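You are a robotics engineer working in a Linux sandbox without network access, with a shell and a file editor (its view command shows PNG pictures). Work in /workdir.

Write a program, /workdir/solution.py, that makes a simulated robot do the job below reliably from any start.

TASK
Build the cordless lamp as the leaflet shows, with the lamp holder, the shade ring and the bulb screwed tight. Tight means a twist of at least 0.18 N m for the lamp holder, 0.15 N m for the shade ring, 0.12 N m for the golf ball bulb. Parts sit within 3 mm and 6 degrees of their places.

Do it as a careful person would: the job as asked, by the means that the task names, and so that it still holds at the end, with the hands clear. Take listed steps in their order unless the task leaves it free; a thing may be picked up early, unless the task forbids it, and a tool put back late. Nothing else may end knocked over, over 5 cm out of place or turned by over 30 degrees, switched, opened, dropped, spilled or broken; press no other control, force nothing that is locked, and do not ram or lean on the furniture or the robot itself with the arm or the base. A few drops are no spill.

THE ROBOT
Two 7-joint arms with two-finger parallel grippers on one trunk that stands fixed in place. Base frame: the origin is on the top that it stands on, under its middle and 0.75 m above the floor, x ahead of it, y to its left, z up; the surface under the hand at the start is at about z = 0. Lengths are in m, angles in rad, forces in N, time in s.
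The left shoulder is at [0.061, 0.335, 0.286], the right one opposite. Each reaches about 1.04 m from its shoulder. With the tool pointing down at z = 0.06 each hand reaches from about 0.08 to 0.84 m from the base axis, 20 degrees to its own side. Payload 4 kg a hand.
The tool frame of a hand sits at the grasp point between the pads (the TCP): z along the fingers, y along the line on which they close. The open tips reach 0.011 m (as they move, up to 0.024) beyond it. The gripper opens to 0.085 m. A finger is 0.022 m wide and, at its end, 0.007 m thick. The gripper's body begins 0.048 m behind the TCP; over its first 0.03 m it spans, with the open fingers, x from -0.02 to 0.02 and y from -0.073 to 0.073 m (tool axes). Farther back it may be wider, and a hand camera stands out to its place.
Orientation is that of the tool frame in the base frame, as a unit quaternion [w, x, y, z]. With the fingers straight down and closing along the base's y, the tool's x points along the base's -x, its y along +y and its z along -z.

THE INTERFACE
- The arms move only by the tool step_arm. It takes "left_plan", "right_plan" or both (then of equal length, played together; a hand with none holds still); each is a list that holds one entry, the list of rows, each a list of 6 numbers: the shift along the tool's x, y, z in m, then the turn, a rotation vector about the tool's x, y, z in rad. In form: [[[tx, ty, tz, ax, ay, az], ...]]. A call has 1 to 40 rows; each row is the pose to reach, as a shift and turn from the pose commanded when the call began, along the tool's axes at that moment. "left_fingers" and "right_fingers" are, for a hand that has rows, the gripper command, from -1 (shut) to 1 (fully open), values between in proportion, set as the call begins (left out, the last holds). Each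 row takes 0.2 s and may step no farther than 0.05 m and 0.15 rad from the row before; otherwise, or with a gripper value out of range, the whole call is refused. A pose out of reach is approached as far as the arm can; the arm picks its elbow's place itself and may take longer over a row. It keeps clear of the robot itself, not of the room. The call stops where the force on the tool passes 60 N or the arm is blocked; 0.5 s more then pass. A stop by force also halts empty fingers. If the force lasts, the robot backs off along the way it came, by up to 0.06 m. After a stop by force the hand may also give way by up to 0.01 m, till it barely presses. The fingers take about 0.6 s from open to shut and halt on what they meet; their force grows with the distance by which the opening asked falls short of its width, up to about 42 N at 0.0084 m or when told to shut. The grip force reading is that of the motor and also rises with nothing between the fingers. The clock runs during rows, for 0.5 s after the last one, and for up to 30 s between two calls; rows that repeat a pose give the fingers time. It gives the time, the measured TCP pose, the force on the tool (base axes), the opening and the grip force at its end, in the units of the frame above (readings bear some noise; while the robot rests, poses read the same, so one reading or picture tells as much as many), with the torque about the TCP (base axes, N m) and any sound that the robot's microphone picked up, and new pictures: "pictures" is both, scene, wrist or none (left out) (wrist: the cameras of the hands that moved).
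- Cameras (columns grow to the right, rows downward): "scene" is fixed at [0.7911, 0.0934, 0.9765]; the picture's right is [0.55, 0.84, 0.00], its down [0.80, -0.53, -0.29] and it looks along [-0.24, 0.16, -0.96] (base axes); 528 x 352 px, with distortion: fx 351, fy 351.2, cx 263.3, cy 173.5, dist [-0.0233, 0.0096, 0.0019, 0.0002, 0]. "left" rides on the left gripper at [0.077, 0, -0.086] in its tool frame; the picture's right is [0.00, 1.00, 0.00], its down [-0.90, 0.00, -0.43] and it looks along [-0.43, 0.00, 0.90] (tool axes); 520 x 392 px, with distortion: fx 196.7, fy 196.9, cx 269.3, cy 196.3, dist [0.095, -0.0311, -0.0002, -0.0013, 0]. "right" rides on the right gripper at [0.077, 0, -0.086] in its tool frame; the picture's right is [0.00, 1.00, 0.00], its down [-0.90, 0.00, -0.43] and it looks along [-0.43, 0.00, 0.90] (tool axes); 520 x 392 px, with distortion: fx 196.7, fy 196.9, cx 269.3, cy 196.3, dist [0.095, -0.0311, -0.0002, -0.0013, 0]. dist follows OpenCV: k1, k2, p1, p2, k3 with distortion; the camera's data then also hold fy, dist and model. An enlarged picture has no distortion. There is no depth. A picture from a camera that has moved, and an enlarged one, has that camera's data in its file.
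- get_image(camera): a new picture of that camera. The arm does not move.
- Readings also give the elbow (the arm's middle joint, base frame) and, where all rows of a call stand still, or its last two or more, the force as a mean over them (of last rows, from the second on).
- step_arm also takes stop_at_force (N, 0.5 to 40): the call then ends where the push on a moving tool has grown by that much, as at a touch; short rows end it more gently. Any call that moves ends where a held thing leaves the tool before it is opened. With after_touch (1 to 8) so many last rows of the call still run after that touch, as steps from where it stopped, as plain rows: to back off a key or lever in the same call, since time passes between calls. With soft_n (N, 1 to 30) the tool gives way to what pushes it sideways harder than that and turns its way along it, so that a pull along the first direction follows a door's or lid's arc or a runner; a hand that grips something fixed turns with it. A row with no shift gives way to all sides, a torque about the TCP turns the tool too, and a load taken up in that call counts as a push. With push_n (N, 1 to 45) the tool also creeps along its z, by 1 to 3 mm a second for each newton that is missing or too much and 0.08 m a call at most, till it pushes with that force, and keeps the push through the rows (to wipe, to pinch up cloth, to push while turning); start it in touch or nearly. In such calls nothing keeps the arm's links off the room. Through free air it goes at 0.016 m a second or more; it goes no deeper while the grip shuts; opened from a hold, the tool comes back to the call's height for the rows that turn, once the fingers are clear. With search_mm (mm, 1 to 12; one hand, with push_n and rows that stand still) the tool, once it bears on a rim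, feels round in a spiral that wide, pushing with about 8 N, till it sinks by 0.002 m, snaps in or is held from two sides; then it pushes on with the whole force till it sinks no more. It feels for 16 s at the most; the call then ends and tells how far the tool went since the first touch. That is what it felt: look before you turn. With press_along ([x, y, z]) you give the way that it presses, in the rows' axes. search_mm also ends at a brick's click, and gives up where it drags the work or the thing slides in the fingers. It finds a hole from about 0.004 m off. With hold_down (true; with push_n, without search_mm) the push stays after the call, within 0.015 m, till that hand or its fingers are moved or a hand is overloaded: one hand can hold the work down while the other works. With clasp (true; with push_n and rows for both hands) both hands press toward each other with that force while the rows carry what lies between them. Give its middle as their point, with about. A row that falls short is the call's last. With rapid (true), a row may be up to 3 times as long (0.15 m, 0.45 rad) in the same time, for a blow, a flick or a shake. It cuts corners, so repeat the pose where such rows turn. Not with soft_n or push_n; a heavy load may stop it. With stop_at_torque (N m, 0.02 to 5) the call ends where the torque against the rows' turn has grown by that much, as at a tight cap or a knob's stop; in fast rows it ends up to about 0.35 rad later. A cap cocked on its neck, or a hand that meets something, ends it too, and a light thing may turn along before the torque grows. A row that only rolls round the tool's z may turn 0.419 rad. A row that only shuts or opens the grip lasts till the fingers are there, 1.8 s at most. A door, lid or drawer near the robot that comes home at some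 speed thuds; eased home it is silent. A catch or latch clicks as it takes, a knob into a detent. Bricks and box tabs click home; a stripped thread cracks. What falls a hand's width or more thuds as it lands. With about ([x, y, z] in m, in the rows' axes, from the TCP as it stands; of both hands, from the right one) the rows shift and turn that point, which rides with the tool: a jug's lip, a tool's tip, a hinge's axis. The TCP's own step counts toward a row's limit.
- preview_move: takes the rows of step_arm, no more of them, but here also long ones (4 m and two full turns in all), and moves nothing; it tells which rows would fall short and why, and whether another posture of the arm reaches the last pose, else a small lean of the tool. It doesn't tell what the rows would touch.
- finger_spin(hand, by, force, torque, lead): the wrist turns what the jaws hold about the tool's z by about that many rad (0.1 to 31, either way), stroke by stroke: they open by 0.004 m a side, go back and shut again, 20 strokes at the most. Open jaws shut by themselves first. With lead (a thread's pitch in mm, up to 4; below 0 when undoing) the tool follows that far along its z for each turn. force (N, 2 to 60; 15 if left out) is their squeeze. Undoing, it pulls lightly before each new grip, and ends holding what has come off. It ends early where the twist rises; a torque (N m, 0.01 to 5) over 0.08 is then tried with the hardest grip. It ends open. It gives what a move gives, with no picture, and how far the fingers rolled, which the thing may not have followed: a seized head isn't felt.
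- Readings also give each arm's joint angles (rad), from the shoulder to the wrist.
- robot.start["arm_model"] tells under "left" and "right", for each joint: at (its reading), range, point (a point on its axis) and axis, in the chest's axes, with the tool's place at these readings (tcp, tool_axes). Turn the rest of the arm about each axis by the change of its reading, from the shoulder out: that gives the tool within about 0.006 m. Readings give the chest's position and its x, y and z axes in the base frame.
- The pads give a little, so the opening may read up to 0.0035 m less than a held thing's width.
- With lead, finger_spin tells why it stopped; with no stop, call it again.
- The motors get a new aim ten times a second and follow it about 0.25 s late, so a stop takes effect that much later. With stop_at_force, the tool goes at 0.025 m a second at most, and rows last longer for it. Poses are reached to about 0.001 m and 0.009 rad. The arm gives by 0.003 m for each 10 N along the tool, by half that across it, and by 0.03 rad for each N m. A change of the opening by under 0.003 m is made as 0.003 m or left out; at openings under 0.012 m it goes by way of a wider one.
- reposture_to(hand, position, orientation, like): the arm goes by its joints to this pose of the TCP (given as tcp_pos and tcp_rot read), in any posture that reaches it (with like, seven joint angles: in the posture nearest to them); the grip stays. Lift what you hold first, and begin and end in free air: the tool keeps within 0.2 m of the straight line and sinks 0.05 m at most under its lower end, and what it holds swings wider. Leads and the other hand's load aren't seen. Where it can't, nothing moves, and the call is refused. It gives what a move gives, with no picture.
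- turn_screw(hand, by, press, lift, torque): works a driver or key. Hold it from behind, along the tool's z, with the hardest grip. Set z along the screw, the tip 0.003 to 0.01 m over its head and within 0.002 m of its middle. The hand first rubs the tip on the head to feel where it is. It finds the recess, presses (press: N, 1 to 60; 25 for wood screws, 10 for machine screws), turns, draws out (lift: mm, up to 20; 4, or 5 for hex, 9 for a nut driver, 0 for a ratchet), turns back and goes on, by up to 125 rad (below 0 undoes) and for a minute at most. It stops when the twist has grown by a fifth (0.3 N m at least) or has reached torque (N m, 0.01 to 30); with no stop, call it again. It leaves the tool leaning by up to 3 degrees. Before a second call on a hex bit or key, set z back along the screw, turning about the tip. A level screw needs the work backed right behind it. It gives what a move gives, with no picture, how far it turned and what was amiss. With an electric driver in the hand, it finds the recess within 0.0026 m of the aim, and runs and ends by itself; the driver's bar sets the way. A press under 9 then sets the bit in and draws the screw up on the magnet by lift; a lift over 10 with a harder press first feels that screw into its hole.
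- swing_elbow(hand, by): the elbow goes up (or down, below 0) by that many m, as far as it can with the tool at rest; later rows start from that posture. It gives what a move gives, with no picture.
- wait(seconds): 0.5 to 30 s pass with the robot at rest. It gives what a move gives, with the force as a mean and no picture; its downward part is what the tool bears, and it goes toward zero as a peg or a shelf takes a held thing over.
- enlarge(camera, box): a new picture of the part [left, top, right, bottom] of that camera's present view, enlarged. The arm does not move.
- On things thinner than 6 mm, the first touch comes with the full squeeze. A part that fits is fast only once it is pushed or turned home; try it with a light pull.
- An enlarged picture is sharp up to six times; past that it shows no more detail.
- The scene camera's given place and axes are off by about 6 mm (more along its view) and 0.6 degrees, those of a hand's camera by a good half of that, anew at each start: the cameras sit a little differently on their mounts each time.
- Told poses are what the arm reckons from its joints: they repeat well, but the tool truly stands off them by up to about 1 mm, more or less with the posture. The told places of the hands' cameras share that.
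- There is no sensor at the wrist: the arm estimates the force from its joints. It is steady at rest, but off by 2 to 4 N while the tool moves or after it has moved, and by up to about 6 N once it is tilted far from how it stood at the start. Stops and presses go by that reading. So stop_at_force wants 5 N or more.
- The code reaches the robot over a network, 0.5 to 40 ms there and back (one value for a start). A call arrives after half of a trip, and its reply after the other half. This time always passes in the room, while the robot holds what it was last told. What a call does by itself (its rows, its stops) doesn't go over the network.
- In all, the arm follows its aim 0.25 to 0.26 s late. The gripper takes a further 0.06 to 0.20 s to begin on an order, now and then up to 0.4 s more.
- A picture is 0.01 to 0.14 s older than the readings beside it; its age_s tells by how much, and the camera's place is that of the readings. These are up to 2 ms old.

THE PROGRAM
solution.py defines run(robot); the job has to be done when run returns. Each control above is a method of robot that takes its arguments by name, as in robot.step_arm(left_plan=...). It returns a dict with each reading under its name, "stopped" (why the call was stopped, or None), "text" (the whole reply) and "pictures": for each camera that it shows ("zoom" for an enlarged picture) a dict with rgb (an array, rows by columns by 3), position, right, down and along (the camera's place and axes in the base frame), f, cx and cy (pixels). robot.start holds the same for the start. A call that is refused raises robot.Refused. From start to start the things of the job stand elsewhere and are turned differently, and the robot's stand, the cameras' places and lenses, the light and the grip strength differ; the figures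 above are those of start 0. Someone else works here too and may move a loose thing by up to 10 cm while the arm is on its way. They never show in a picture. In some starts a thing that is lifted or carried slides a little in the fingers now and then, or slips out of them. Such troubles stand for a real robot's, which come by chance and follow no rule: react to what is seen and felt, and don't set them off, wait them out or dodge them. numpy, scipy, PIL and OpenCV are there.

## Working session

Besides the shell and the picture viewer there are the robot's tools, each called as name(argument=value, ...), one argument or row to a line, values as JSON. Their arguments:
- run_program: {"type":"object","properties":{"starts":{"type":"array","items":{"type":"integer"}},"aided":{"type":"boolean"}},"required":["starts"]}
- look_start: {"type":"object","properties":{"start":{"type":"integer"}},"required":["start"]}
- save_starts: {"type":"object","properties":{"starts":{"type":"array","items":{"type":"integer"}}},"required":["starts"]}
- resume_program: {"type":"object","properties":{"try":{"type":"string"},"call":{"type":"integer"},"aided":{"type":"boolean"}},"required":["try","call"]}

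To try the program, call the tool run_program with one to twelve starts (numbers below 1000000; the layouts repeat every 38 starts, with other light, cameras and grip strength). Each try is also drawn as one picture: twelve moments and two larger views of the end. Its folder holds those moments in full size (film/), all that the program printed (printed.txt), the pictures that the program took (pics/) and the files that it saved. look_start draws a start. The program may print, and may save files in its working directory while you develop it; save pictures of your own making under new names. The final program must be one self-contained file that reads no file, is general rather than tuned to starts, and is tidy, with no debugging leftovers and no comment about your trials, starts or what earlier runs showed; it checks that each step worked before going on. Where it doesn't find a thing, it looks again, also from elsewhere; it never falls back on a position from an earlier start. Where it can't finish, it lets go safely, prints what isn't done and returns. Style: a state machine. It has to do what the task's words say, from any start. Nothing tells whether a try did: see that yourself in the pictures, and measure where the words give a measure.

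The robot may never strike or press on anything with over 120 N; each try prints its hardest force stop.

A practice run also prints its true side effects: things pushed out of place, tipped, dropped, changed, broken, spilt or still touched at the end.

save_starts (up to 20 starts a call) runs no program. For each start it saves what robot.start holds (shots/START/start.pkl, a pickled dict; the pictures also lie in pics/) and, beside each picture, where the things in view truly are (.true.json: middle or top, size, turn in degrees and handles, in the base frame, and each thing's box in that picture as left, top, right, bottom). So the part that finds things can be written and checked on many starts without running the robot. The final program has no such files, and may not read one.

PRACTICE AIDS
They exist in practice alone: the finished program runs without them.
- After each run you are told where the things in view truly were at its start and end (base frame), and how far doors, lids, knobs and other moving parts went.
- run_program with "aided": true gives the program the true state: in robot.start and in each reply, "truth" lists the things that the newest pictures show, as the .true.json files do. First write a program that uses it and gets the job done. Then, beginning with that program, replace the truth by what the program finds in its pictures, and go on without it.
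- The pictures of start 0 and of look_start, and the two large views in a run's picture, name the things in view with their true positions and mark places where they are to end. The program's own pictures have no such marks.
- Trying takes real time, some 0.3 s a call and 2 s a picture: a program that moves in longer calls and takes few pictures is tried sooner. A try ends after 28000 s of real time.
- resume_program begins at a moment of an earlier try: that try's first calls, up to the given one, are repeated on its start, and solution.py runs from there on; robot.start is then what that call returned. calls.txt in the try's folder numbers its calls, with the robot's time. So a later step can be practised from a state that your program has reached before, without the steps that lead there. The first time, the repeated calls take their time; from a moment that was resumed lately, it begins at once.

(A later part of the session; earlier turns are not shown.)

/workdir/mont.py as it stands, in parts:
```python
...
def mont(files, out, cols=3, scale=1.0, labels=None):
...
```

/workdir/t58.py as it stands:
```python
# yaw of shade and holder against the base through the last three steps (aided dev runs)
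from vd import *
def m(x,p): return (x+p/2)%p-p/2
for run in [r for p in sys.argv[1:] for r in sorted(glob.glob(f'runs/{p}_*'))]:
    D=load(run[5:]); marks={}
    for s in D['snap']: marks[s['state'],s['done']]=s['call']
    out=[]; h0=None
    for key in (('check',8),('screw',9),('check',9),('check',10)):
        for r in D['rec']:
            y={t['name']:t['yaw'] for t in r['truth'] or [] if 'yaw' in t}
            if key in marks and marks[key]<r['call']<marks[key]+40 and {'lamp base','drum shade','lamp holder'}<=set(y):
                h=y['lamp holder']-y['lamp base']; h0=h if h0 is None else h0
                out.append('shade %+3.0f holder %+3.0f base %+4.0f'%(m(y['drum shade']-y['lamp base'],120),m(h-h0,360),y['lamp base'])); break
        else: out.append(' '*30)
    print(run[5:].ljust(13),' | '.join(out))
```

```bash
cd /workdir && ls runs | tail -30; ls runs/036_* | head -40; cat mont.py
```

```text
030_start7
030_start94
031_start7
032_start7
033_start94
034_start5
035_start100
035_start101
035_start102
035_start103
035_start104
035_start105
035_start106
035_start107
035_start109
035_start97
035_start98
035_start99
036_start110
036_start111
036_start112
036_start113
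036_start114
036_start116
036_start117
036_start118
036_start119
036_start120
036_start132
036_start153
runs/036_start110:
calls.txt
film
film.png
pics
printed.txt
solution.py

runs/036_start111:
calls.txt
film
film.png
pics
printed.txt
solution.py

runs/036_start112:
calls.txt
film
film.png
pics
printed.txt
solution.py

runs/036_start113:
calls.txt
film
film.png
pics
printed.txt
solution.py

runs/036_start114:
calls.txt
film
film.png
pics
printed.txt
solution.py

import cv2, numpy as np, sys, os
def mont(files, out, cols=3, scale=1.0, labels=None):
    ims=[]
    for i,f in enumerate(files):
        im=cv2.imread(f) if isinstance(f,str) else f
        im=cv2.resize(im,None,fx=scale,fy=scale,interpolation=cv2.INTER_CUBIC)
        lab=labels[i] if labels else (f[-30:] if isinstance(f,str) else str(i))
        cv2.putText(im,lab,(3,14),cv2.FONT_HERSHEY_SIMPLEX,0.45,(0,255,255),1)
        ims.append(im)
    H=max(i.shape[0] for i in ims);W=max(i.shape[1] for i in ims)
    rows=(len(ims)+cols-1)//cols
    M=np.zeros((rows*H,cols*W,3),np.uint8)
    for i,im in enumerate(ims):
        r,c=divmod(i,cols);M[r*H:r*H+im.shape[0],c*W:c*W+im.shape[1]]=im
    cv2.imwrite(out,M)
if __name__=='__main__':
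    mont(sys.argv[4:],sys.argv[1],int(sys.argv[2]),float(sys.argv[3]))
```

```bash
cd /workdir && cat src/p4.py
```

```text
# ----------------------------------------------------------------- the job

@dataclass(frozen=True)
class Step:
    """One picture of the leaflet. The heights are those of the part's lower end."""
    kind: Kind
    seat: float                     # where it belongs
    meets: float = 0.228            # where it first meets the lamp
    thread: float = 0.0             # how far it is screwed down
    pitch: float = 0.0
    twist: float = 0.0              # N m that count as tight
    reserve: float = 0.0            # N m more, to hold against the twist of later parts
    tilt: float = math.radians(50)  # of the hand; leaning, it passes the rod
    squeeze: float = 0.01           # how much narrower than the part the fingers are told to shut

    @property
    def lands(self):
        return self.seat + self.thread


STEPS = (
    Step(COLLAR, 0.020), Step(LARGE_BALL, 0.038), Step(SPACER, 0.090), Step(MEDIUM_BALL, 0.102),
    Step(SPACER, 0.145), Step(SMALL_BALL, 0.157), Step(SLEEVE, 0.191),
    Step(HOLDER, 0.215, thread=0.006, pitch=0.0015, twist=0.18, reserve=0.16, tilt=0.0),
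    Step(SHADE, 0.217, 0.240, tilt=0.0),
    Step(RING, 0.2527, 0.273, thread=0.006, pitch=0.002, twist=0.15, tilt=0.0),
    Step(BULB, 0.257, 0.273, thread=0.007, pitch=0.0028, twist=0.12, tilt=0.0, squeeze=0.006))
STROKE = 3.2        # rad that the wrist turns a part with one grip
NIP = 0.25          # and near its seat
TWIST_DOUBT = 0.05  # N m that the mean of three readings of the twist may be off
DRAG = 0.1          # rad that the shade turns along when ring and bulb are tightened
MEETING = np.array([0.59, 0.05, 0.46])  # where the hands meet when the left one does the work


class State(Enum):
    PARK = auto()
    FIND_LAMP = auto()
    CALIBRATE = auto()
    SURVEY = auto()
    FIND = auto()
    EXAMINE = auto()
    GRASP = auto()
    SET_DOWN = auto()
    REGRIP = auto()
    ALIGN = auto()
    LOWER = auto()
    SCREW = auto()
    CHECK = auto()
    RECOVER = auto()
    FINISH = auto()
    GIVE_UP = auto()
    END = auto()


class Job:
    """The state machine. Each state is the method of its name, and returns the next state."""
    MOST_VISITS = 9  # to one state during one step

    def __init__(self, robot):
        self.robot = robot
        self.arms = [Arm(robot, side) for side in ("left", "right")]
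        self.terrain = Terrain([place for arm in self.arms for place in (arm.chain.shoulder, arm.folded.p)])
        self.axis = None      # the foot of the lamp's axis
        self.dot = None       # the touch dot, from the axis
        self.done = 0         # steps that are finished
        self.loose = []       # things on the table
        self.target = None    # the part to take next
        self.held = None      # the part in the hand, in the tool frame
        self.taken = None     # and how it sat there at first
        self.doubted = []     # places where a close look belied the first
        self.turned = 0.0     # rad that the part has been screwed on
        self.toppled = False  # whether parts may have fallen over
        self.searching = False
        self.visits = Counter()

    def run(self):
        state = State.PARK
        while state is not State.END:
            self.visits[self.done, state] += 1
            if self.visits[self.done, state] > self.MOST_VISITS:
                state = State.GIVE_UP
            try:
                state = getattr(self, state.name.lower())()
            except self.robot.Refused as refusal:
                print("Refused:", refusal)
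                state = State.END if state in (State.GIVE_UP, State.FINISH) else State.RECOVER

    # What is known

    @property
    def step(self):
        return STEPS[self.done]

    def kinds_left(self):
        return list(dict.fromkeys(step.kind for step in STEPS[self.done:]))

    def on_lamp(self, kind, height):
        """A part on the lamp's axis. Its x points away from the touch dot, as a spoke does in the leaflet."""
        heading = 0.0 if self.dot is None else bearing(-self.dot) + DRAG
        return Thing(kind, spun(heading).shifted(level(self.axis, height)))

    def lamp(self):
        """The lamp as far as it is built."""
        if self.axis is None:
            return []
        dot = [] if self.dot is None else [posed(TOUCH_DOT, level(self.axis + self.dot, 0.023))]
        return [self.on_lamp(BASE, 0.0), self.on_lamp(ROD, BASE.height), *dot,
                *(self.on_lamp(step.kind, step.seat) for step in STEPS[:self.done])]

    def planner(self, *more, arm=None, but=None):
        """A planner that minds what is known and some more things, but one."""
        arm = arm or self.arm
        tubes = [(*each.chain.shoulder[:2], -1.0, 0.07, 0.36) for each in self.arms]
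        if self.axis is not None:
            tubes += [(*each.pose.p[:2], -1.0, 0.12, 1.0) for each in self.arms if each is not arm]
        tubes += [tube for thing in [*self.lamp(), *self.loose, *more] if thing is not but for tube in columns(thing)]
        return Planner(arm.chain, self.terrain, tubes)

    def likeliest(self, things):
        """The thing among these that is most likely the next part."""
        def belief(thing):
            return thing.score * 0.9 ** sum(span(thing.middle, place) < 0.01 for place in self.doubted)

        return max((thing for thing in things if thing.kind is self.step.kind and belief(thing) > 0.5),
                   key=belief, default=None)

    def carried(self):
        """The held part in the base frame."""
        return Thing(self.held.kind, self.arm.pose @ self.held.pose)

    def present_grip(self):
        return Grip(self.held.pose.inverse, self.arm.gauge)

    def holding(self):
        return self.held is not None and self.arm.gripping()

    def placement(self, planner, grip):
        step = self.step
        return planner.placement(self.on_lamp(step.kind, step.lands), grip, step.meets + 0.015 - step.lands)

    def plan_grasp(self, thing, to_fit=True):
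        """A grasp with which the part can be fitted, or one that will do to move and to right it."""
        planner = self.planner(thing) if abs(thing.axis[2]) > 0.7 else self.planner(but=thing)
        lean = angle_between(thing.axis, UP)
        if thing.kind is BULB:
            return planner.grasp(thing, [lean, -lean], lambda grip: 0.0 if grip.passable or not to_fit else -np.inf)
        if not to_fit:
            return planner.grasp(thing, [max(lean - 0.7, 0.0)], lambda grip: 0.0)
        return planner.grasp(thing, [self.step.tilt], lambda grip: self.placement(planner, grip).merit)

    # Moving

    def travel(self, goal, arm=None, beside=()):
        """Goes to a pose through free air. True if it got there."""
        arm = arm or self.arm
        if goal is None:
            return False
        planner, shape = self.planner(*beside, arm=arm), hand_shape(round(max(arm.width, 0.0), 3))
        if self.held is not None and arm is self.arm:
            shape = np.vstack([shape, load_shape(self.held)])
        for _ in range(2):
            if arm.pose.near(goal):
                break
            ways = (planner.route(arm.pose, arm.q, goal, shape, room) for room in (0.025, 0.006, 0.002))
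            way = next(filter(None, ways), None)
            if way is None:
                return False
            arm.aim = arm.pose
            if not arm.follow(way, settle=1) and arm.stopped:
                return False
            arm.straighten()
        return arm.pose.near(goal)

    def take(self, thing, width):
        """Closes the fingers on a thing. True if it is there."""
        if self.arm.close_on(width, self.step.squeeze):
            self.held = self.taken = Thing(thing.kind, self.arm.pose.inverse @ thing.pose)
        return self.arm.gripping()

    def let_go(self):
        """Opens the fingers a little and draws the hand straight up."""
        self.arm.grip(self.arm.gauge + (0.02 if self.step.kind is SHADE else 0.008), 3)
        self.held = None
        self.arm.follow([self.arm.aim.shifted(UP * 0.04)], 0.012)

    def rest(self, arm):
        """Folds an arm over its own foot."""
        return self.travel(arm.folded, arm)

    # Looking

    def view_from_above(self, spot):
        slants = (0.0, 0.15, -0.15, 0.3, -0.3, 0.45, -0.45, 0.6)
        goal = self.planner().viewpoint(self.arm.mount, level(spot, 0.0), 0.48, slants)
        return self.travel(goal) and self.arm.grip(FULL_OPEN, 1)

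    def scan(self, spot, half, aside=0.0):
        """Looks at the table round a spot, and notes what stands there now."""
        if not self.view_from_above(spot + aside):
            return
        view = self.arm.look(level(spot, 0.01), half)
        outside = [thing for thing in self.loose if not view.holds(view.project(thing.cloud()), -3).all()]
        known = self.lamp() + outside
        parts = recognise(view, self.kinds_left(), known, self.toppled)
        self.terrain.paint(view, known + parts, sharp=True)
        self.terrain.paint(self.arm.look(), known + parts, sharp=False)
        others = clutter(view, known + parts, self.toppled)
        half_hidden = [thing for thing in self.loose if thing.score and any(overlap(thing, other) for other in others)]
        self.loose = apart([self.grounded(part, view) for part in parts] + outside + half_hidden + others)

    def grounded(self, thing, view):
        """Moves a thing along the line of sight till it rests on the table or the tray."""
        ray = thing.middle - view.frame.p
        drop = self.terrain.height(thing.middle) - thing.cloud()[:, 2].min()
        return Thing(thing.kind, thing.pose.shifted(ray * drop / ray[2]), thing.score)

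    def close_look(self, spot, slants):
        """The part that a look from near by shows at a spot, however it lies, or None."""
        if not self.travel(self.planner().viewpoint(self.arm.mount, spot, 0.25, slants)):
            return None
        view = self.arm.look(spot, 0.05)
        things = identify(view, ground_of(view, view.pixel_size(spot)), view.project(spot), self.kinds_left(), True)
        return self.grounded(max(things, key=lambda thing: thing.score), view) if things else None

    def measure(self, thing, reach, rise=0.0002, lean=0.002):
        """A close look at a thing that should be within reach of its expected place."""
        view = self.arm.look(thing.middle, max(thing.kind.radius, thing.kind.height / 2, 0.014) + reach + 0.008)
        return best_fit([thing], view, reach, rise, lean), view

    def centre_on(self, part, reach=0.012):
        """Takes the lamp's axis from a look at a part on it. True if the part is there."""
        seen, _ = self.measure(part, reach)
        if seen.score > 0.43:
            self.axis = level(seen.middle, 0.0)
        return seen.score > 0.43

    def relocate(self):
        """Looks far round for the lamp, which may have been moved. True if it is found."""
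        return self.centre_on(max(self.lamp(), key=lambda thing: thing.kind.radius), 0.11)

    def seated(self, part):
        """Whether a part is at its place: seen at a slant, a wrong height shows as a shift against the lamp."""
        seen, view = self.measure(part, 0.008)
        under = best_fit([self.lamp()[-1 if self.done else 0]], view, 0.008, 0.0002, 0.002)
        return seen.score > 0.35 and min(span(seen.middle, self.axis), span(seen.middle, under.middle)) < 0.0035

    def find_dot(self):
        """Looks down past the stem for the touch dot, first on the side where it was."""
        for angle in (0.0, 2.1, -2.1):
            base = self.on_lamp(BASE, 0.0)
            if self.view_from_above((base.pose @ spun(angle)).to_base(np.array([-0.09, 0.0, 0.0]))):
                base, view = self.measure(base, 0.006)
                brightness, dot = darkest_dot(view, base)
                if brightness < 0.85:
                    self.dot = dot
                    return

    def lamp_top(self):
        """The part of the lamp that the next part is fitted over."""
        for step in STEPS[:self.done]:
            if step.kind is HOLDER:
                return self.on_lamp(HOLDER_TOP, step.seat + HOLDER.height - HOLDER_TOP.height)
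        return self.on_lamp(ROD_TIP, BASE.height + ROD.height - ROD_TIP.height)

    def sight(self, heading, tilt):
        """Measures where the lamp's axis is, looking past the held part; if it isn't there, far round."""
        axes, ray = tool_axes(heading, tilt), tool_axes(heading, 0.6 * tilt)[:, 2]
        shape = np.vstack([hand_shape(self.arm.gauge), load_shape(self.held)])
        lowest = ((shape[:, :3] - self.arm.mount.p) @ axes[2] - shape[:, 3]).min()
        height = max(thing.cloud()[:, 2].max() for thing in self.lamp()) + 0.02 - lowest
        believed = self.axis
        for wide in (False, True, False):
            top = self.lamp_top()
            camera = top.middle + ray * (height - top.middle[2]) / ray[2]
            if not self.travel(Pose(camera - axes @ self.arm.mount.p, axes)):
                break
            if wide:
                self.relocate()
            elif self.centre_on(top):
                return True
        self.axis = believed
        return False

    def inspect(self):
        """Measures how the part sits in the fingers. False if it isn't there."""
        if not self.holding():
            return False
        arm, kind = self.arm, self.held.kind
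        view = arm.look(self.carried().middle, max(kind.radius, kind.height / 2) + 0.012)
        pads = Pose(UP * (tip_reach(arm.gauge) - 0.009), np.eye(3))
        guesses = [Thing(kind, arm.pose @ pads @ Pose(np.zeros(3), turn([0.0, angle, 0.0]))
                         @ pads.inverse @ self.held.pose) for angle in (0.0, -0.15, 0.15, -0.35, 0.35)]
        seen = best_fit(guesses, view, 0.008, 0.0012, 0.03, 0.12)
        if kind is SHADE:
            seen = spoked(seen, view)
        if seen.score > 0.35:
            # One picture tells little of depth, but a part that slides in the fingers goes straight down.
            ray = unit(seen.middle - view.frame.p)
            off = (arm.pose.to_base(self.taken.middle) - seen.middle)[:2] @ ray[:2] / (ray[:2] @ ray[:2] + 0.15)
            pose = seen.pose.shifted(ray * np.clip(off, -0.003, 0.003))
            self.held = Thing(kind, arm.pose.inverse @ pose, seen.score)
        return True

    # The states

    def park(self):
        if not all(self.rest(arm) for arm in self.arms):
            return State.PARK
        return State.FIND_LAMP

    def find_lamp(self):
        """The lamp stands between the trays; the nearer arm does the work."""
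        picture = self.robot.get_image(camera="scene")["pictures"]["scene"]
        scene = View(picture, camera_frame(picture))
        green = np.argwhere(widen(scene.green, -3))[:, ::-1]
        middle = scene.on_level(green if len(green) else scene.size / 2, 0.0).mean(0)
        for shift in [np.zeros(3)] + [0.3 * way for way in around(6, math.pi / 2)]:
            arm = min(self.arms, key=lambda arm: span(arm.chain.shoulder, middle + shift))
< truncated lines 322-343 >
...P * 0.08 + axes @ [0.0, aside, -0.011], axes)):
                continue
            seen, view = self.measure(tip, 0.02)
            if seen.score > 0.45:
                sightings.append((view.frame, seen.at(ROD_TIP.height), tip.at(ROD_TIP.height)[2]))
            if tilt == 0:
                seen, view = self.measure(base, 0.02, rise=0.01)
                if seen.score > 0.6:
                    sightings.append((view.frame, seen.at(0.014), 0.014))
                    dots.append(darkest_dot(view, seen))
        found = mount_error(sightings)
        if found is None:
            return State.FIND_LAMP
        arm.mount_error, self.axis = found
        self.dot = min(dots, key=lambda dot: dot[0])[1] if dots else None
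        self.scan(self.axis, 0.19)
        return State.SURVEY

    def survey(self):
        """Looks over the table, piece by piece."""
        while (spot := self.terrain.next_pending(self.searching)) is not None:
            self.scan(spot, 0.19)
            if self.searching and self.likeliest(self.loose):
                break
        return State.FIND

    def find(self):
        """Looks afresh for the next part where it was last seen, each time from another side."""
        known = self.likeliest(self.loose)
        if known is None:
            return State.EXAMINE
        earlier = self.visits[self.done, State.FIND] - 1
        self.scan(known.middle, 0.15, 0.05 * min(earlier, 1) * turn(UP * 2.4 * earlier)[:, 0])
        self.target = self.likeliest(thing for thing in self.loose if span(thing.middle, known.middle) < 0.05)
        if self.target is None:
            return State.FIND
        return State.GRASP if self.target.axis[2] > 0.5 or known.kind in (BULB, *BALLS) else State.EXAMINE

    def examine(self):
        """From afar a fallen part is easily mistaken: looks closely at each thing, the doubtful ones first."""
        slants = np.roll((0.55, -0.55, 0.4, -0.4, 0.2), 1 - self.visits[self.done, State.EXAMINE])
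        suspects = [thing for thing in self.loose if thing.kind is not SHADE]
        suspects.sort(key=lambda thing: (thing is not self.target, thing.kind.radius < PEG_RADIUS, thing.score))
        self.toppled = True
        for suspect in suspects:
            seen = self.close_look(suspect.middle, slants)
            if seen and seen.kind is self.step.kind and seen.score > 0.55:
                self.target = seen
                self.loose = apart([seen] + [thing for thing in self.loose if thing is not suspect])
                return State.GRASP
        if self.visits[self.done, State.SURVEY] > 3:
            return State.GIVE_UP
        self.terrain.pending = self.terrain.within(self.axis, 0.55)
        self.searching = True
        return State.SURVEY

    def grasp(self):
        """Hovers over the part, measures it once more, and takes it."""
        arm, target, kind = self.arm, self.target, self.target.kind
        plan, onward = self.plan_grasp(target), State.ALIGN
        if not plan:
            plan, onward = self.plan_grasp(target, to_fit=False), State.SET_DOWN
        if not (plan and arm.grip(plan.opening, 3) and self.travel(plan.pose.shifted(UP * Planner.HOVER))):
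            return State.FIND
        upright = target.axis[2] > 0.98 and kind not in BALLS
        seen, _ = self.measure(posed(kind, target.middle) if upright else target, 0.01, 0.0004,
                               0.003 if upright else 0.1)
        if seen.score < 0.45 - 0.02 * len(self.doubted) or span(seen.middle, target.middle) > 0.007:
            self.doubted.append(target.middle)
            self.toppled = True
            return State.FIND
        if angle_between(target.axis, seen.axis) > 0.3:
            target.pose = seen.pose
            return State.GRASP
        correction = swing(target.axis, seen.axis)
        pose = Pose(seen.middle + correction @ (plan.pose.p - target.middle), correction @ plan.pose.R)
        arm.aim = arm.pose
        if not (arm.follow([pose.shifted(UP * Planner.HOVER)]) and arm.feel_to(pose.shifted(UP * 0.01), 0.005)
                and arm.feel_to(pose, 0.0025)):
            arm.follow([pose.shifted(UP * Planner.HOVER)], 0.012)
            return State.FIND
        if kind.two_way and seen.axis @ arm.pose.R[:, 2] > 0:
            seen = posed(kind, seen.middle, -seen.axis)
        if not self.take(seen, plan.width):
            self.let_go()
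            return State.FIND
        self.loose = [thing for thing in self.loose if thing is not target]
        arm.follow([arm.aim.shifted(UP * 0.035)], 0.007, settle=1)
        return onward if self.inspect() else State.RECOVER

    def put_down(self, suits):
        """Puts the held part on a free spot of the table where it suits."""
        kind, planner = self.held.kind, self.planner()
        axes = [UP] * (kind is not BULB) + around(8, math.pi / 2) * (kind is not SHADE)
        for spot, axis in sorted(product(planner.free_spots(kind, self.arm.pose.p)[:20:2], axes),
                                 key=lambda choice: choice[1][2] < 0.5):
            thing = resting(kind, spot, axis)
            plan = planner.placement(thing, self.present_grip(), planner.HOVER)
            if plan and suits(thing) and self.travel(plan.pose.shifted(UP * 0.02)):
                self.arm.feel_to(plan.pose.shifted(UP * -0.002), 0.0015)
                self.let_go()
                thing.score = 1.0
                self.loose.append(thing)
                return True
            if not self.holding():
                break
        return False

    def set_down(self):
        """Moves a part that can't be fitted from this grip to where it can be taken anew."""
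        for to_fit, least in ((True, 1.0), (True, -np.inf), (False, 1.5)):
            if self.put_down(lambda thing: self.plan_grasp(thing, to_fit).merit > least):
                return State.FIND
            if not self.holding():
                return State.RECOVER
        return State.GIVE_UP

    def regrip(self):
        """The other hand holds the bulb by its cap while this one moves round to the globe's top."""
        arm, grip = self.arm, self.present_grip().pose
        helper, side = self.arms[arm is self.arms[0]], np.sign(arm.chain.shoulder[1])
        meeting = posed(BULB, MEETING * [1, side, 1], [0.25, side, 0.0]).pose @ spun(-0.5 * side)
        crossed = meeting @ spun(-side * math.pi / 2)
        waiting = crossed.shifted(-0.15 * crossed.R[:, 2])
        there = self.travel(meeting @ spun(-bearing(grip.R[:, 2])) @ grip)
        arm.straighten(0.03)
        if there and self.travel(waiting, helper) and helper.grip(0.045, 2) and self.inspect():
            bulb = self.carried()
            cap = Pose(bulb.at(0.011 - tip_reach(CAP_WIDTH)), swing(crossed.R[:, 2], bulb.axis) @ crossed.R)
            top = Pose(bulb.at(next(grips(BULB, 0.0)).pose.p[2]), swing(arm.pose.R[:, 2], -bulb.axis) @ arm.pose.R)
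            clear = cap.shifted(-0.03 * bulb.axis)
            if helper.follow([clear], 0.02) and helper.feel_to(cap, 0.004) and helper.close_on(CAP_WIDTH, 0.006):
                arm.grip(BULB.width + 0.016, 3)
                arm.follow([top], settle=2)
                self.take(bulb, BULB.width)
            helper.grip(0.045, 3)
            helper.follow([clear, waiting], 0.015)
        self.rest(helper)
        return State.ALIGN if self.inspect() else State.RECOVER

    def align(self):
        """Brings the part over the lamp, with its axis on the lamp's."""
        arm, step, grip = self.arm, self.step, self.present_grip()
        if step.kind is BULB and (abs(grip.tilt) > 0.35 or not grip.passable):
            return State.REGRIP if grip.passable else State.SET_DOWN
        plan = self.placement(self.planner(), grip)
        if not plan:
            return State.SET_DOWN
        aside = 0.3 * math.sin(2.4 * (self.visits[self.done, State.ALIGN] - 1))
        if not (self.sight(bearing(plan.pose.R[:, 0]) + aside, max(grip.tilt, 0.0))
                and self.travel(self.coaxial(plan.pose, step.meets + 0.015))):
            return State.ALIGN if self.holding() else State.RECOVER
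        for _ in range(3):
            if not self.inspect():
                return State.RECOVER
            goal = self.coaxial(arm.pose, step.meets + 0.008)
            settled = span(goal.p, arm.pose.p) < 0.002 and angle_between(self.carried().axis, UP) < 0.04
            arm.aim = arm.pose
            arm.follow([goal], 0.005, settle=1)
            if settled:
                break
        return State.LOWER

    def coaxial(self, pose, height):
        """The tool pose next to this one that holds the part upright at a height on the lamp's axis."""
        axes = swing(pose.R @ self.held.axis, UP) @ pose.R
        if self.held.kind is SHADE:
            spokes_off = bearing(self.on_lamp(SHADE, height).pose.R[:, 0]) - bearing(axes @ self.held.pose.R[:, 0])
            axes = turn(UP * np.clip(wrap(3 * spokes_off) / 3, -0.15, 0.15)) @ axes
        return Pose(level(self.axis, height) - axes @ self.held.pose.p, axes)

    def lower(self):
        """Threads the part on and takes it down till it rests."""
        arm, step = self.arm, self.step
        start = arm.aim
        again = State.ALIGN if self.visits[self.done, State.LOWER] % 3 else State.SET_DOWN

        def at(height, aside=0.0):
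            return start.shifted(aside + UP * (height - step.meets - 0.008))

        def height():
            return self.carried().pose.p[2]

        entered = max(step.meets - 0.008, step.lands + 0.002)
        for aside in [np.zeros(3)] + [0.0015 * way for way in around(6, math.pi / 2)]:
            arm.follow([at(step.meets + 0.004, aside)], 0.004)
            if arm.feel_to(at(entered, aside), 0.0015) or not self.holding():
                break
            arm.follow([at(step.meets + 0.004, aside)], 0.004)
        else:
            arm.follow([at(step.meets + 0.015)], 0.01)
            return again
        for _ in range(4):
            if not self.holding() or height() < step.lands + 0.006:
                break
            arm.feel_to(at(step.lands + 0.004, aside / 2), 0.005)
        if not self.holding():
            return State.RECOVER
        arm.feel_to(at(step.lands - 0.003, aside / 2), 0.001)
        if height() > step.lands + (0.012 if step.tilt else 0.004):
            arm.follow([at(step.meets + 0.015)], 0.01)
            return again
        self.let_go()
        self.turned = 0.0
        return State.SCREW if step.thread else State.CHECK

    def screw(self):
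        """Turns the part on in long strokes, and near its seat in short ones till it is tight."""
        arm, step, kind = self.arm, self.step, self.step.kind
        full, tight = 2 * math.pi * step.thread / step.pitch, step.twist + TWIST_DOUBT
        grip = spun(bearing(self.axis - arm.chain.shoulder) + STROKE / 2) @ next(grips(kind, 0.0)).pose

        def height(turned):
            return step.lands - step.thread * min(turned / full, 1.0)

        part = self.on_lamp(kind, height(self.turned))
        if not self.travel(grip.shifted(part.pose.p + UP * 0.05), beside=[part]):
            return State.SCREW
        arm.grip(kind.width + 0.012, 2)
        seen = self.centre_on(part)
        pose = grip.shifted(level(self.axis, height(self.turned)))
        arm.aim = arm.pose
        going = arm.follow([pose.shifted(UP * 0.05)]) and arm.feel_to(pose, 0.004)
        wrist, twist, readings = 0.0, 0.0, []
        while going and twist < tight + step.reserve and len(readings) < 8:
            angle = float(np.clip(full - NIP - self.turned, NIP, STROKE))
            if wrist + angle > STROKE + NIP:
                arm.roll(-wrist, 0.4)
                wrist = 0.0
            if not arm.close_on(kind.width, step.squeeze):
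                break
            sink = height(self.turned) - height(self.turned + angle)
            reading = self.stroke(angle, sink, 0.001 * min(len(readings), 4))
            wrist, self.turned = wrist + angle, self.turned + angle
            if self.turned > full - NIP / 2:
                readings.append(reading)
            if len(readings) >= 3:
                twist = max(twist, np.mean(readings[-3:]))
        self.let_go()
        self.centre_on(self.on_lamp(kind, step.seat))
        if twist >= tight:
            return State.CHECK
        return State.SCREW if self.turned or seen and self.visits[self.done, State.SCREW] % 3 else State.FIND

    def stroke(self, angle, sink, push):
        """One turn of the wrist. Gives the twist at its end: what falls away as the fingers open.

        The push keeps the base from turning on the table.
        """
        arm = self.arm
        arm.roll(angle, 0.4 if angle > 2 * NIP else 0.1, sink + push)
        loaded = arm.moment[2]
        arm.grip(arm.gauge + 0.008, 3)
        twist = loaded - arm.moment[2]
        if push:
            arm.follow([arm.aim.shifted(UP * push)])
        return twist

    def check(self):
        """Looks whether the part is at its place, if need be from several sides."""
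        step = self.step
        for slants in ((0.6, 0.45), (-0.45, -0.3), (0.3, 0.15), (0.45, 0.6)):
            part, distance = self.on_lamp(step.kind, step.seat), max(0.26, 0.4 - step.seat)
            if self.travel(self.planner(part).viewpoint(self.arm.mount, part.middle, distance, slants), beside=[part]):
                if self.seated(part):
                    self.done += 1
                    self.doubted, self.toppled, self.turned = [], False, 0.0
                    if step.kind is HOLDER:
                        self.find_dot()
                    return State.FIND if self.done < len(STEPS) else State.FINISH
                if self.relocate() and span(self.axis, part.middle) < 0.006:
                    self.axis = level(part.middle, 0.0)  # not moved, and the close look was the surer one
        self.toppled = True
        return State.FIND

    def recover(self):
        """After a part has left the fingers: it is either on the lamp or somewhere on the table."""
        if self.axis is None:
            return State.PARK
        if self.holding():
            return State.ALIGN
        lost_at = self.carried().middle if self.held else self.arm.pose.p
        self.let_go()
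        self.toppled = True
        if span(lost_at, self.axis) < 0.02:
            return State.SCREW if self.step.thread else State.CHECK
        self.scan(lost_at, 0.19)
        return State.FIND

    def finish(self):
        self.rest(self.arm)
        print("The lamp is built.")
        return State.END

    def give_up(self):
        print("Not done:", ", ".join(step.kind.name for step in STEPS[self.done:]))
        if self.holding() and not self.put_down(lambda thing: True):
            self.arm.feel_to(self.arm.pose.shifted(UP * -self.carried().cloud()[:, 2].min()), 0.005)
            self.let_go()
        self.rest(self.arm)
        return State.END


def run(robot):
    Job(robot).run()
```

```bash
cd /workdir && ls runs/036_start110/film; for d in runs/036_*; do cmp $d/solution.py solution.py && cat $d/printed.txt; done; python3 -c "
import cv2
print(cv2.imread('runs/036_start110/film.png').shape)"
```

```text
00_0s.png
01_44s.png
02_83s.png
03_133s.png
04_188s.png
05_266s.png
06_330s.png
07_465s.png
08_652s.png
09_802s.png
10_939s.png
11_1090s.png
The lamp is built.
The lamp is built.
The lamp is built.
The lamp is built.
The lamp is built.
The lamp is built.
The lamp is built.
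The lamp is built.
The lamp is built.
The lamp is built.
The lamp is built.
The lamp is built.
(1000, 1280, 3)
```

```bash
cd /workdir && python3 -c "
import cv2,glob
from mont import mont
ims=[];labs=[]
for d in sorted(glob.glob('runs/036_*')):
    im=cv2.imread(d+'/film.png')
    ims.append(im[520:,:640]); labs.append(d[5:])
mont(ims,'v/end036.png',4,0.72,labs)
"
```

```text
(no output)
```

View /workdir/v/end036.png

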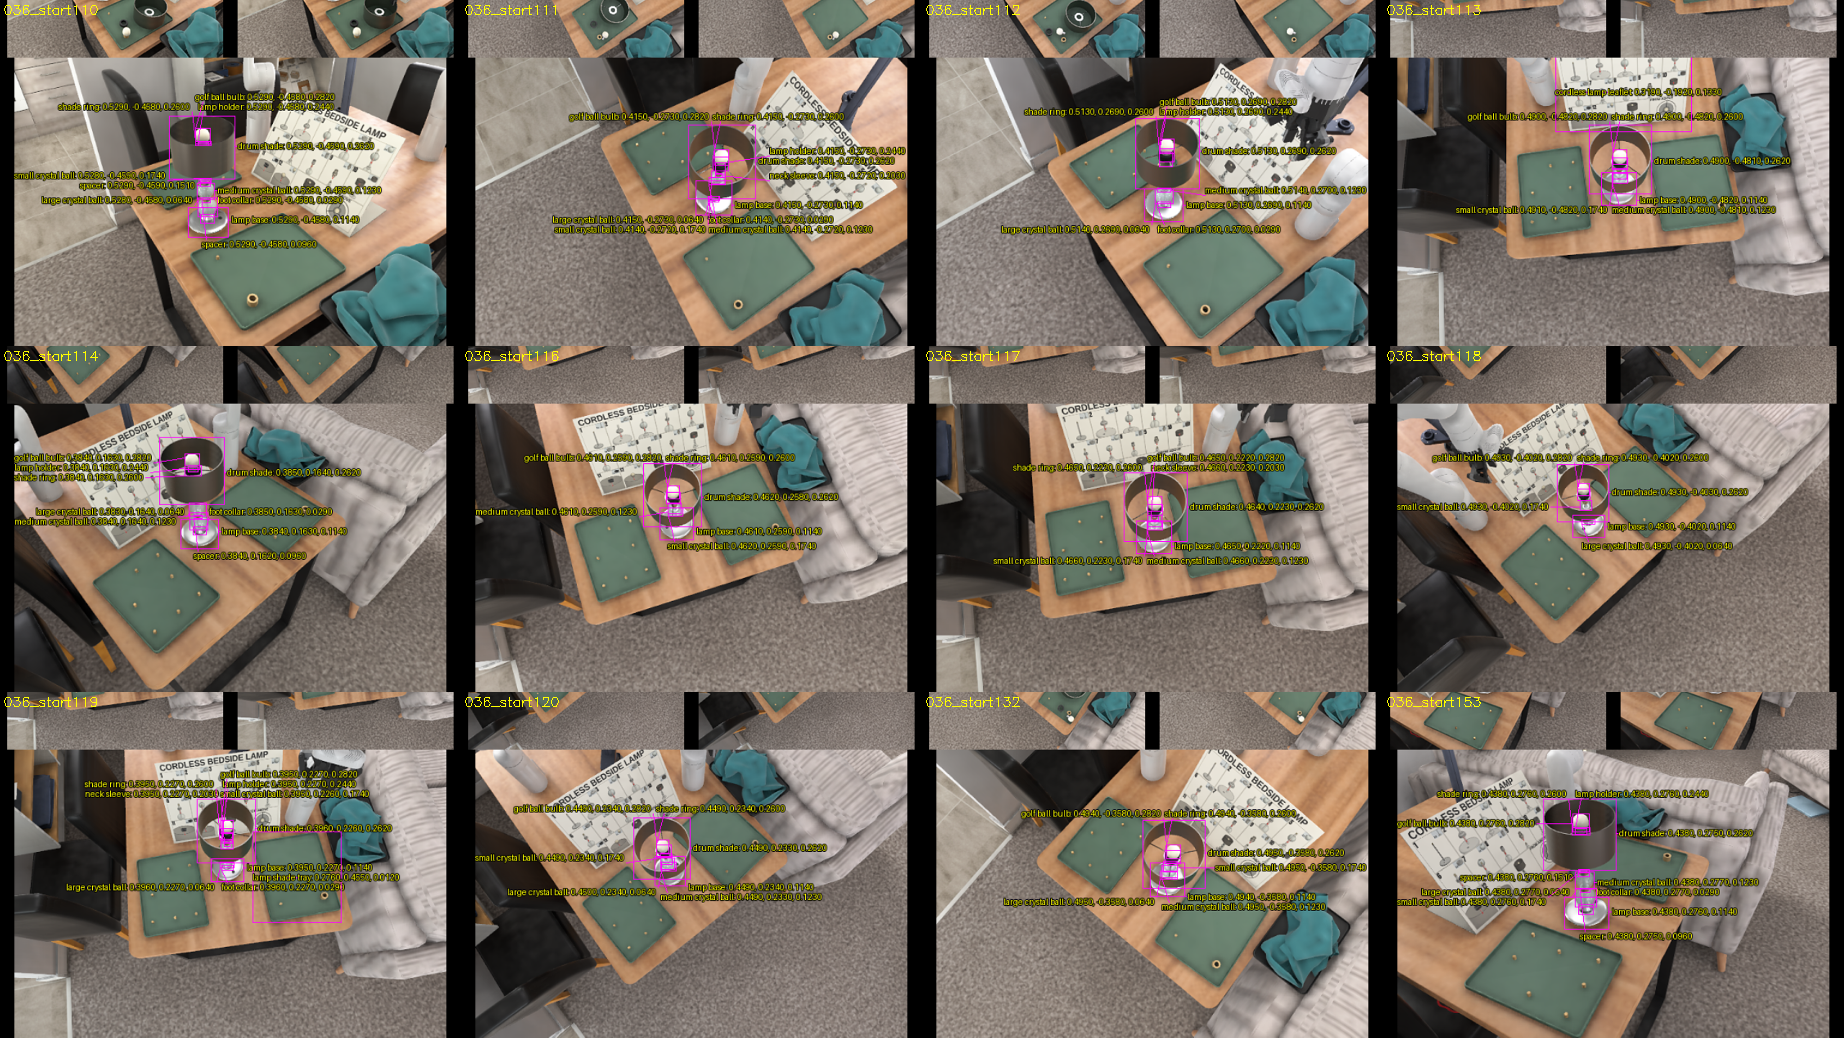

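```bash
cd /workdir && timeout 550 python3 t58.py 023 026 2>&1 | tail -30
```

```text
023_start11   shade  +5 holder  +0 base  +13 | shade  +5 holder  +0 base  +13 | shade  +1 holder  -4 base   -1 | shade  -1 holder  -5 base  -26
023_start20   shade  +3 holder  +0 base  +37 | shade  +3 holder  +0 base  +37 | shade  -4 holder  -7 base  +13 | shade  -5 holder  -8 base  -12
023_start22   shade  +4 holder  +0 base -178 | shade  +5 holder  +0 base -178 | shade  -1 holder  -6 base +171 | shade  -1 holder  -6 base +149
023_start23   shade  +5 holder  +0 base +110 | shade  +5 holder  +0 base +110 | shade  +4 holder  -1 base +107 | shade  +3 holder  -2 base  +89
023_start24   shade  +4 holder  +0 base -173 | shade  +4 holder  +0 base -173 | shade  -2 holder  -5 base +179 | shade  -2 holder  -6 base +158
023_start25   shade  +5 holder  +0 base  +18 | shade  +5 holder  +0 base  +18 | shade  +0 holder  -5 base  +18 | shade  -1 holder  -5 base   -3
023_start26   shade  +4 holder  +0 base +135 | shade  +4 holder  +0 base +135 | shade  +3 holder  -2 base +119 | shade  +2 holder  -3 base  +93
023_start27   shade  +5 holder  +0 base  -90 | shade  +5 holder  +0 base  -90 | shade  +2 holder  -3 base  -94 | shade  -3 holder  -9 base -114
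023_start28   shade  +5 holder  +0 base  -86 | shade  +5 holder  +0 base  -86 | shade  +1 holder  -4 base  -99 | shade  +0 holder  -5 base -119
023_start29   shade  +5 holder  +0 base  -31 | shade  +5 holder  +0 base  -31 | shade  +3 holder  -2 base  -32 | shade  -6 holder -11 base  -42
023_start30   shade  +4 holder  +0 base  -54 | shade  +4 holder  +0 base  -54 | shade  +4 holder  +0 base  -55 | shade  +2 holder  -1 base  -61
023_start31   shade  +7 holder  +0 base  -90 | shade  +7 holder  +0 base  -90 | shade  +1 holder  -5 base -102 | shade  +0 holder  -6 base -118
026_start108  shade  +4 holder  +0 base  -68 | shade  +4 holder  +0 base  -68 | shade  -4 holder  -7 base  -91 | shade  -6 holder  -9 base -115
026_start41   shade  +5 holder  +0 base  +16 | shade  +5 holder  +0 base  +16 | shade  +1 holder  -4 base   +6 | shade  +0 holder  -4 base   -2
026_start42   shade  +2 holder  +0 base  -14 | shade  +2 holder  +0 base  -14 | shade  -1 holder  -3 base  -14 | shade  -8 holder -10 base  -31
026_start45   shade  +4 holder  +0 base  +39 | shade  +4 holder  +0 base  +39 | shade  -2 holder  -5 base  +34 | shade  -3 holder  -6 base  +21
026_start48   shade  +5 holder  +0 base -126 | shade  +4 holder  -1 base -125 | shade  -1 holder  -6 base -128 | shade  -2 holder  -7 base -149
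026_start49   shade  +3 holder  +0 base  -12 | shade  +3 holder  +0 base  -12 | shade  +0 holder  -3 base  -26 | shade  -1 holder  -4 base  -51
026_start50   shade  +5 holder  +0 base -126 | shade  +5 holder  +0 base -126 | shade  +1 holder  -3 base -126 | shade  +0 holder  -5 base -143
026_start51   shade  +4 holder  +0 base -154 | shade  +4 holder  +0 base -154 | shade  +2 holder  -1 base -154 | shade  -2 holder  -5 base -166
026_start52   shade  +6 holder  +0 base  -92 | shade  +6 holder  +0 base  -92 | shade  +3 holder  -3 base  -92 | shade  -2 holder  -8 base -101
026_start53   shade  +4 holder  +0 base  -25 | shade  +4 holder  +0 base  -25 | shade  -4 holder  -7 base  -25 | shade  -5 holder  -8 base  -33
026_start57   shade  +5 holder  +0 base -165 | shade  +6 holder  +0 base -165 | shade  +1 holder  -4 base -165 | shade  +0 holder  -5 base -166
026_start74   shade  +5 holder  +0 base  +16 | shade  +5 holder  +0 base  +16 | shade  +0 holder  -5 base   +0 | shade  -1 holder  -6 base  -15
```

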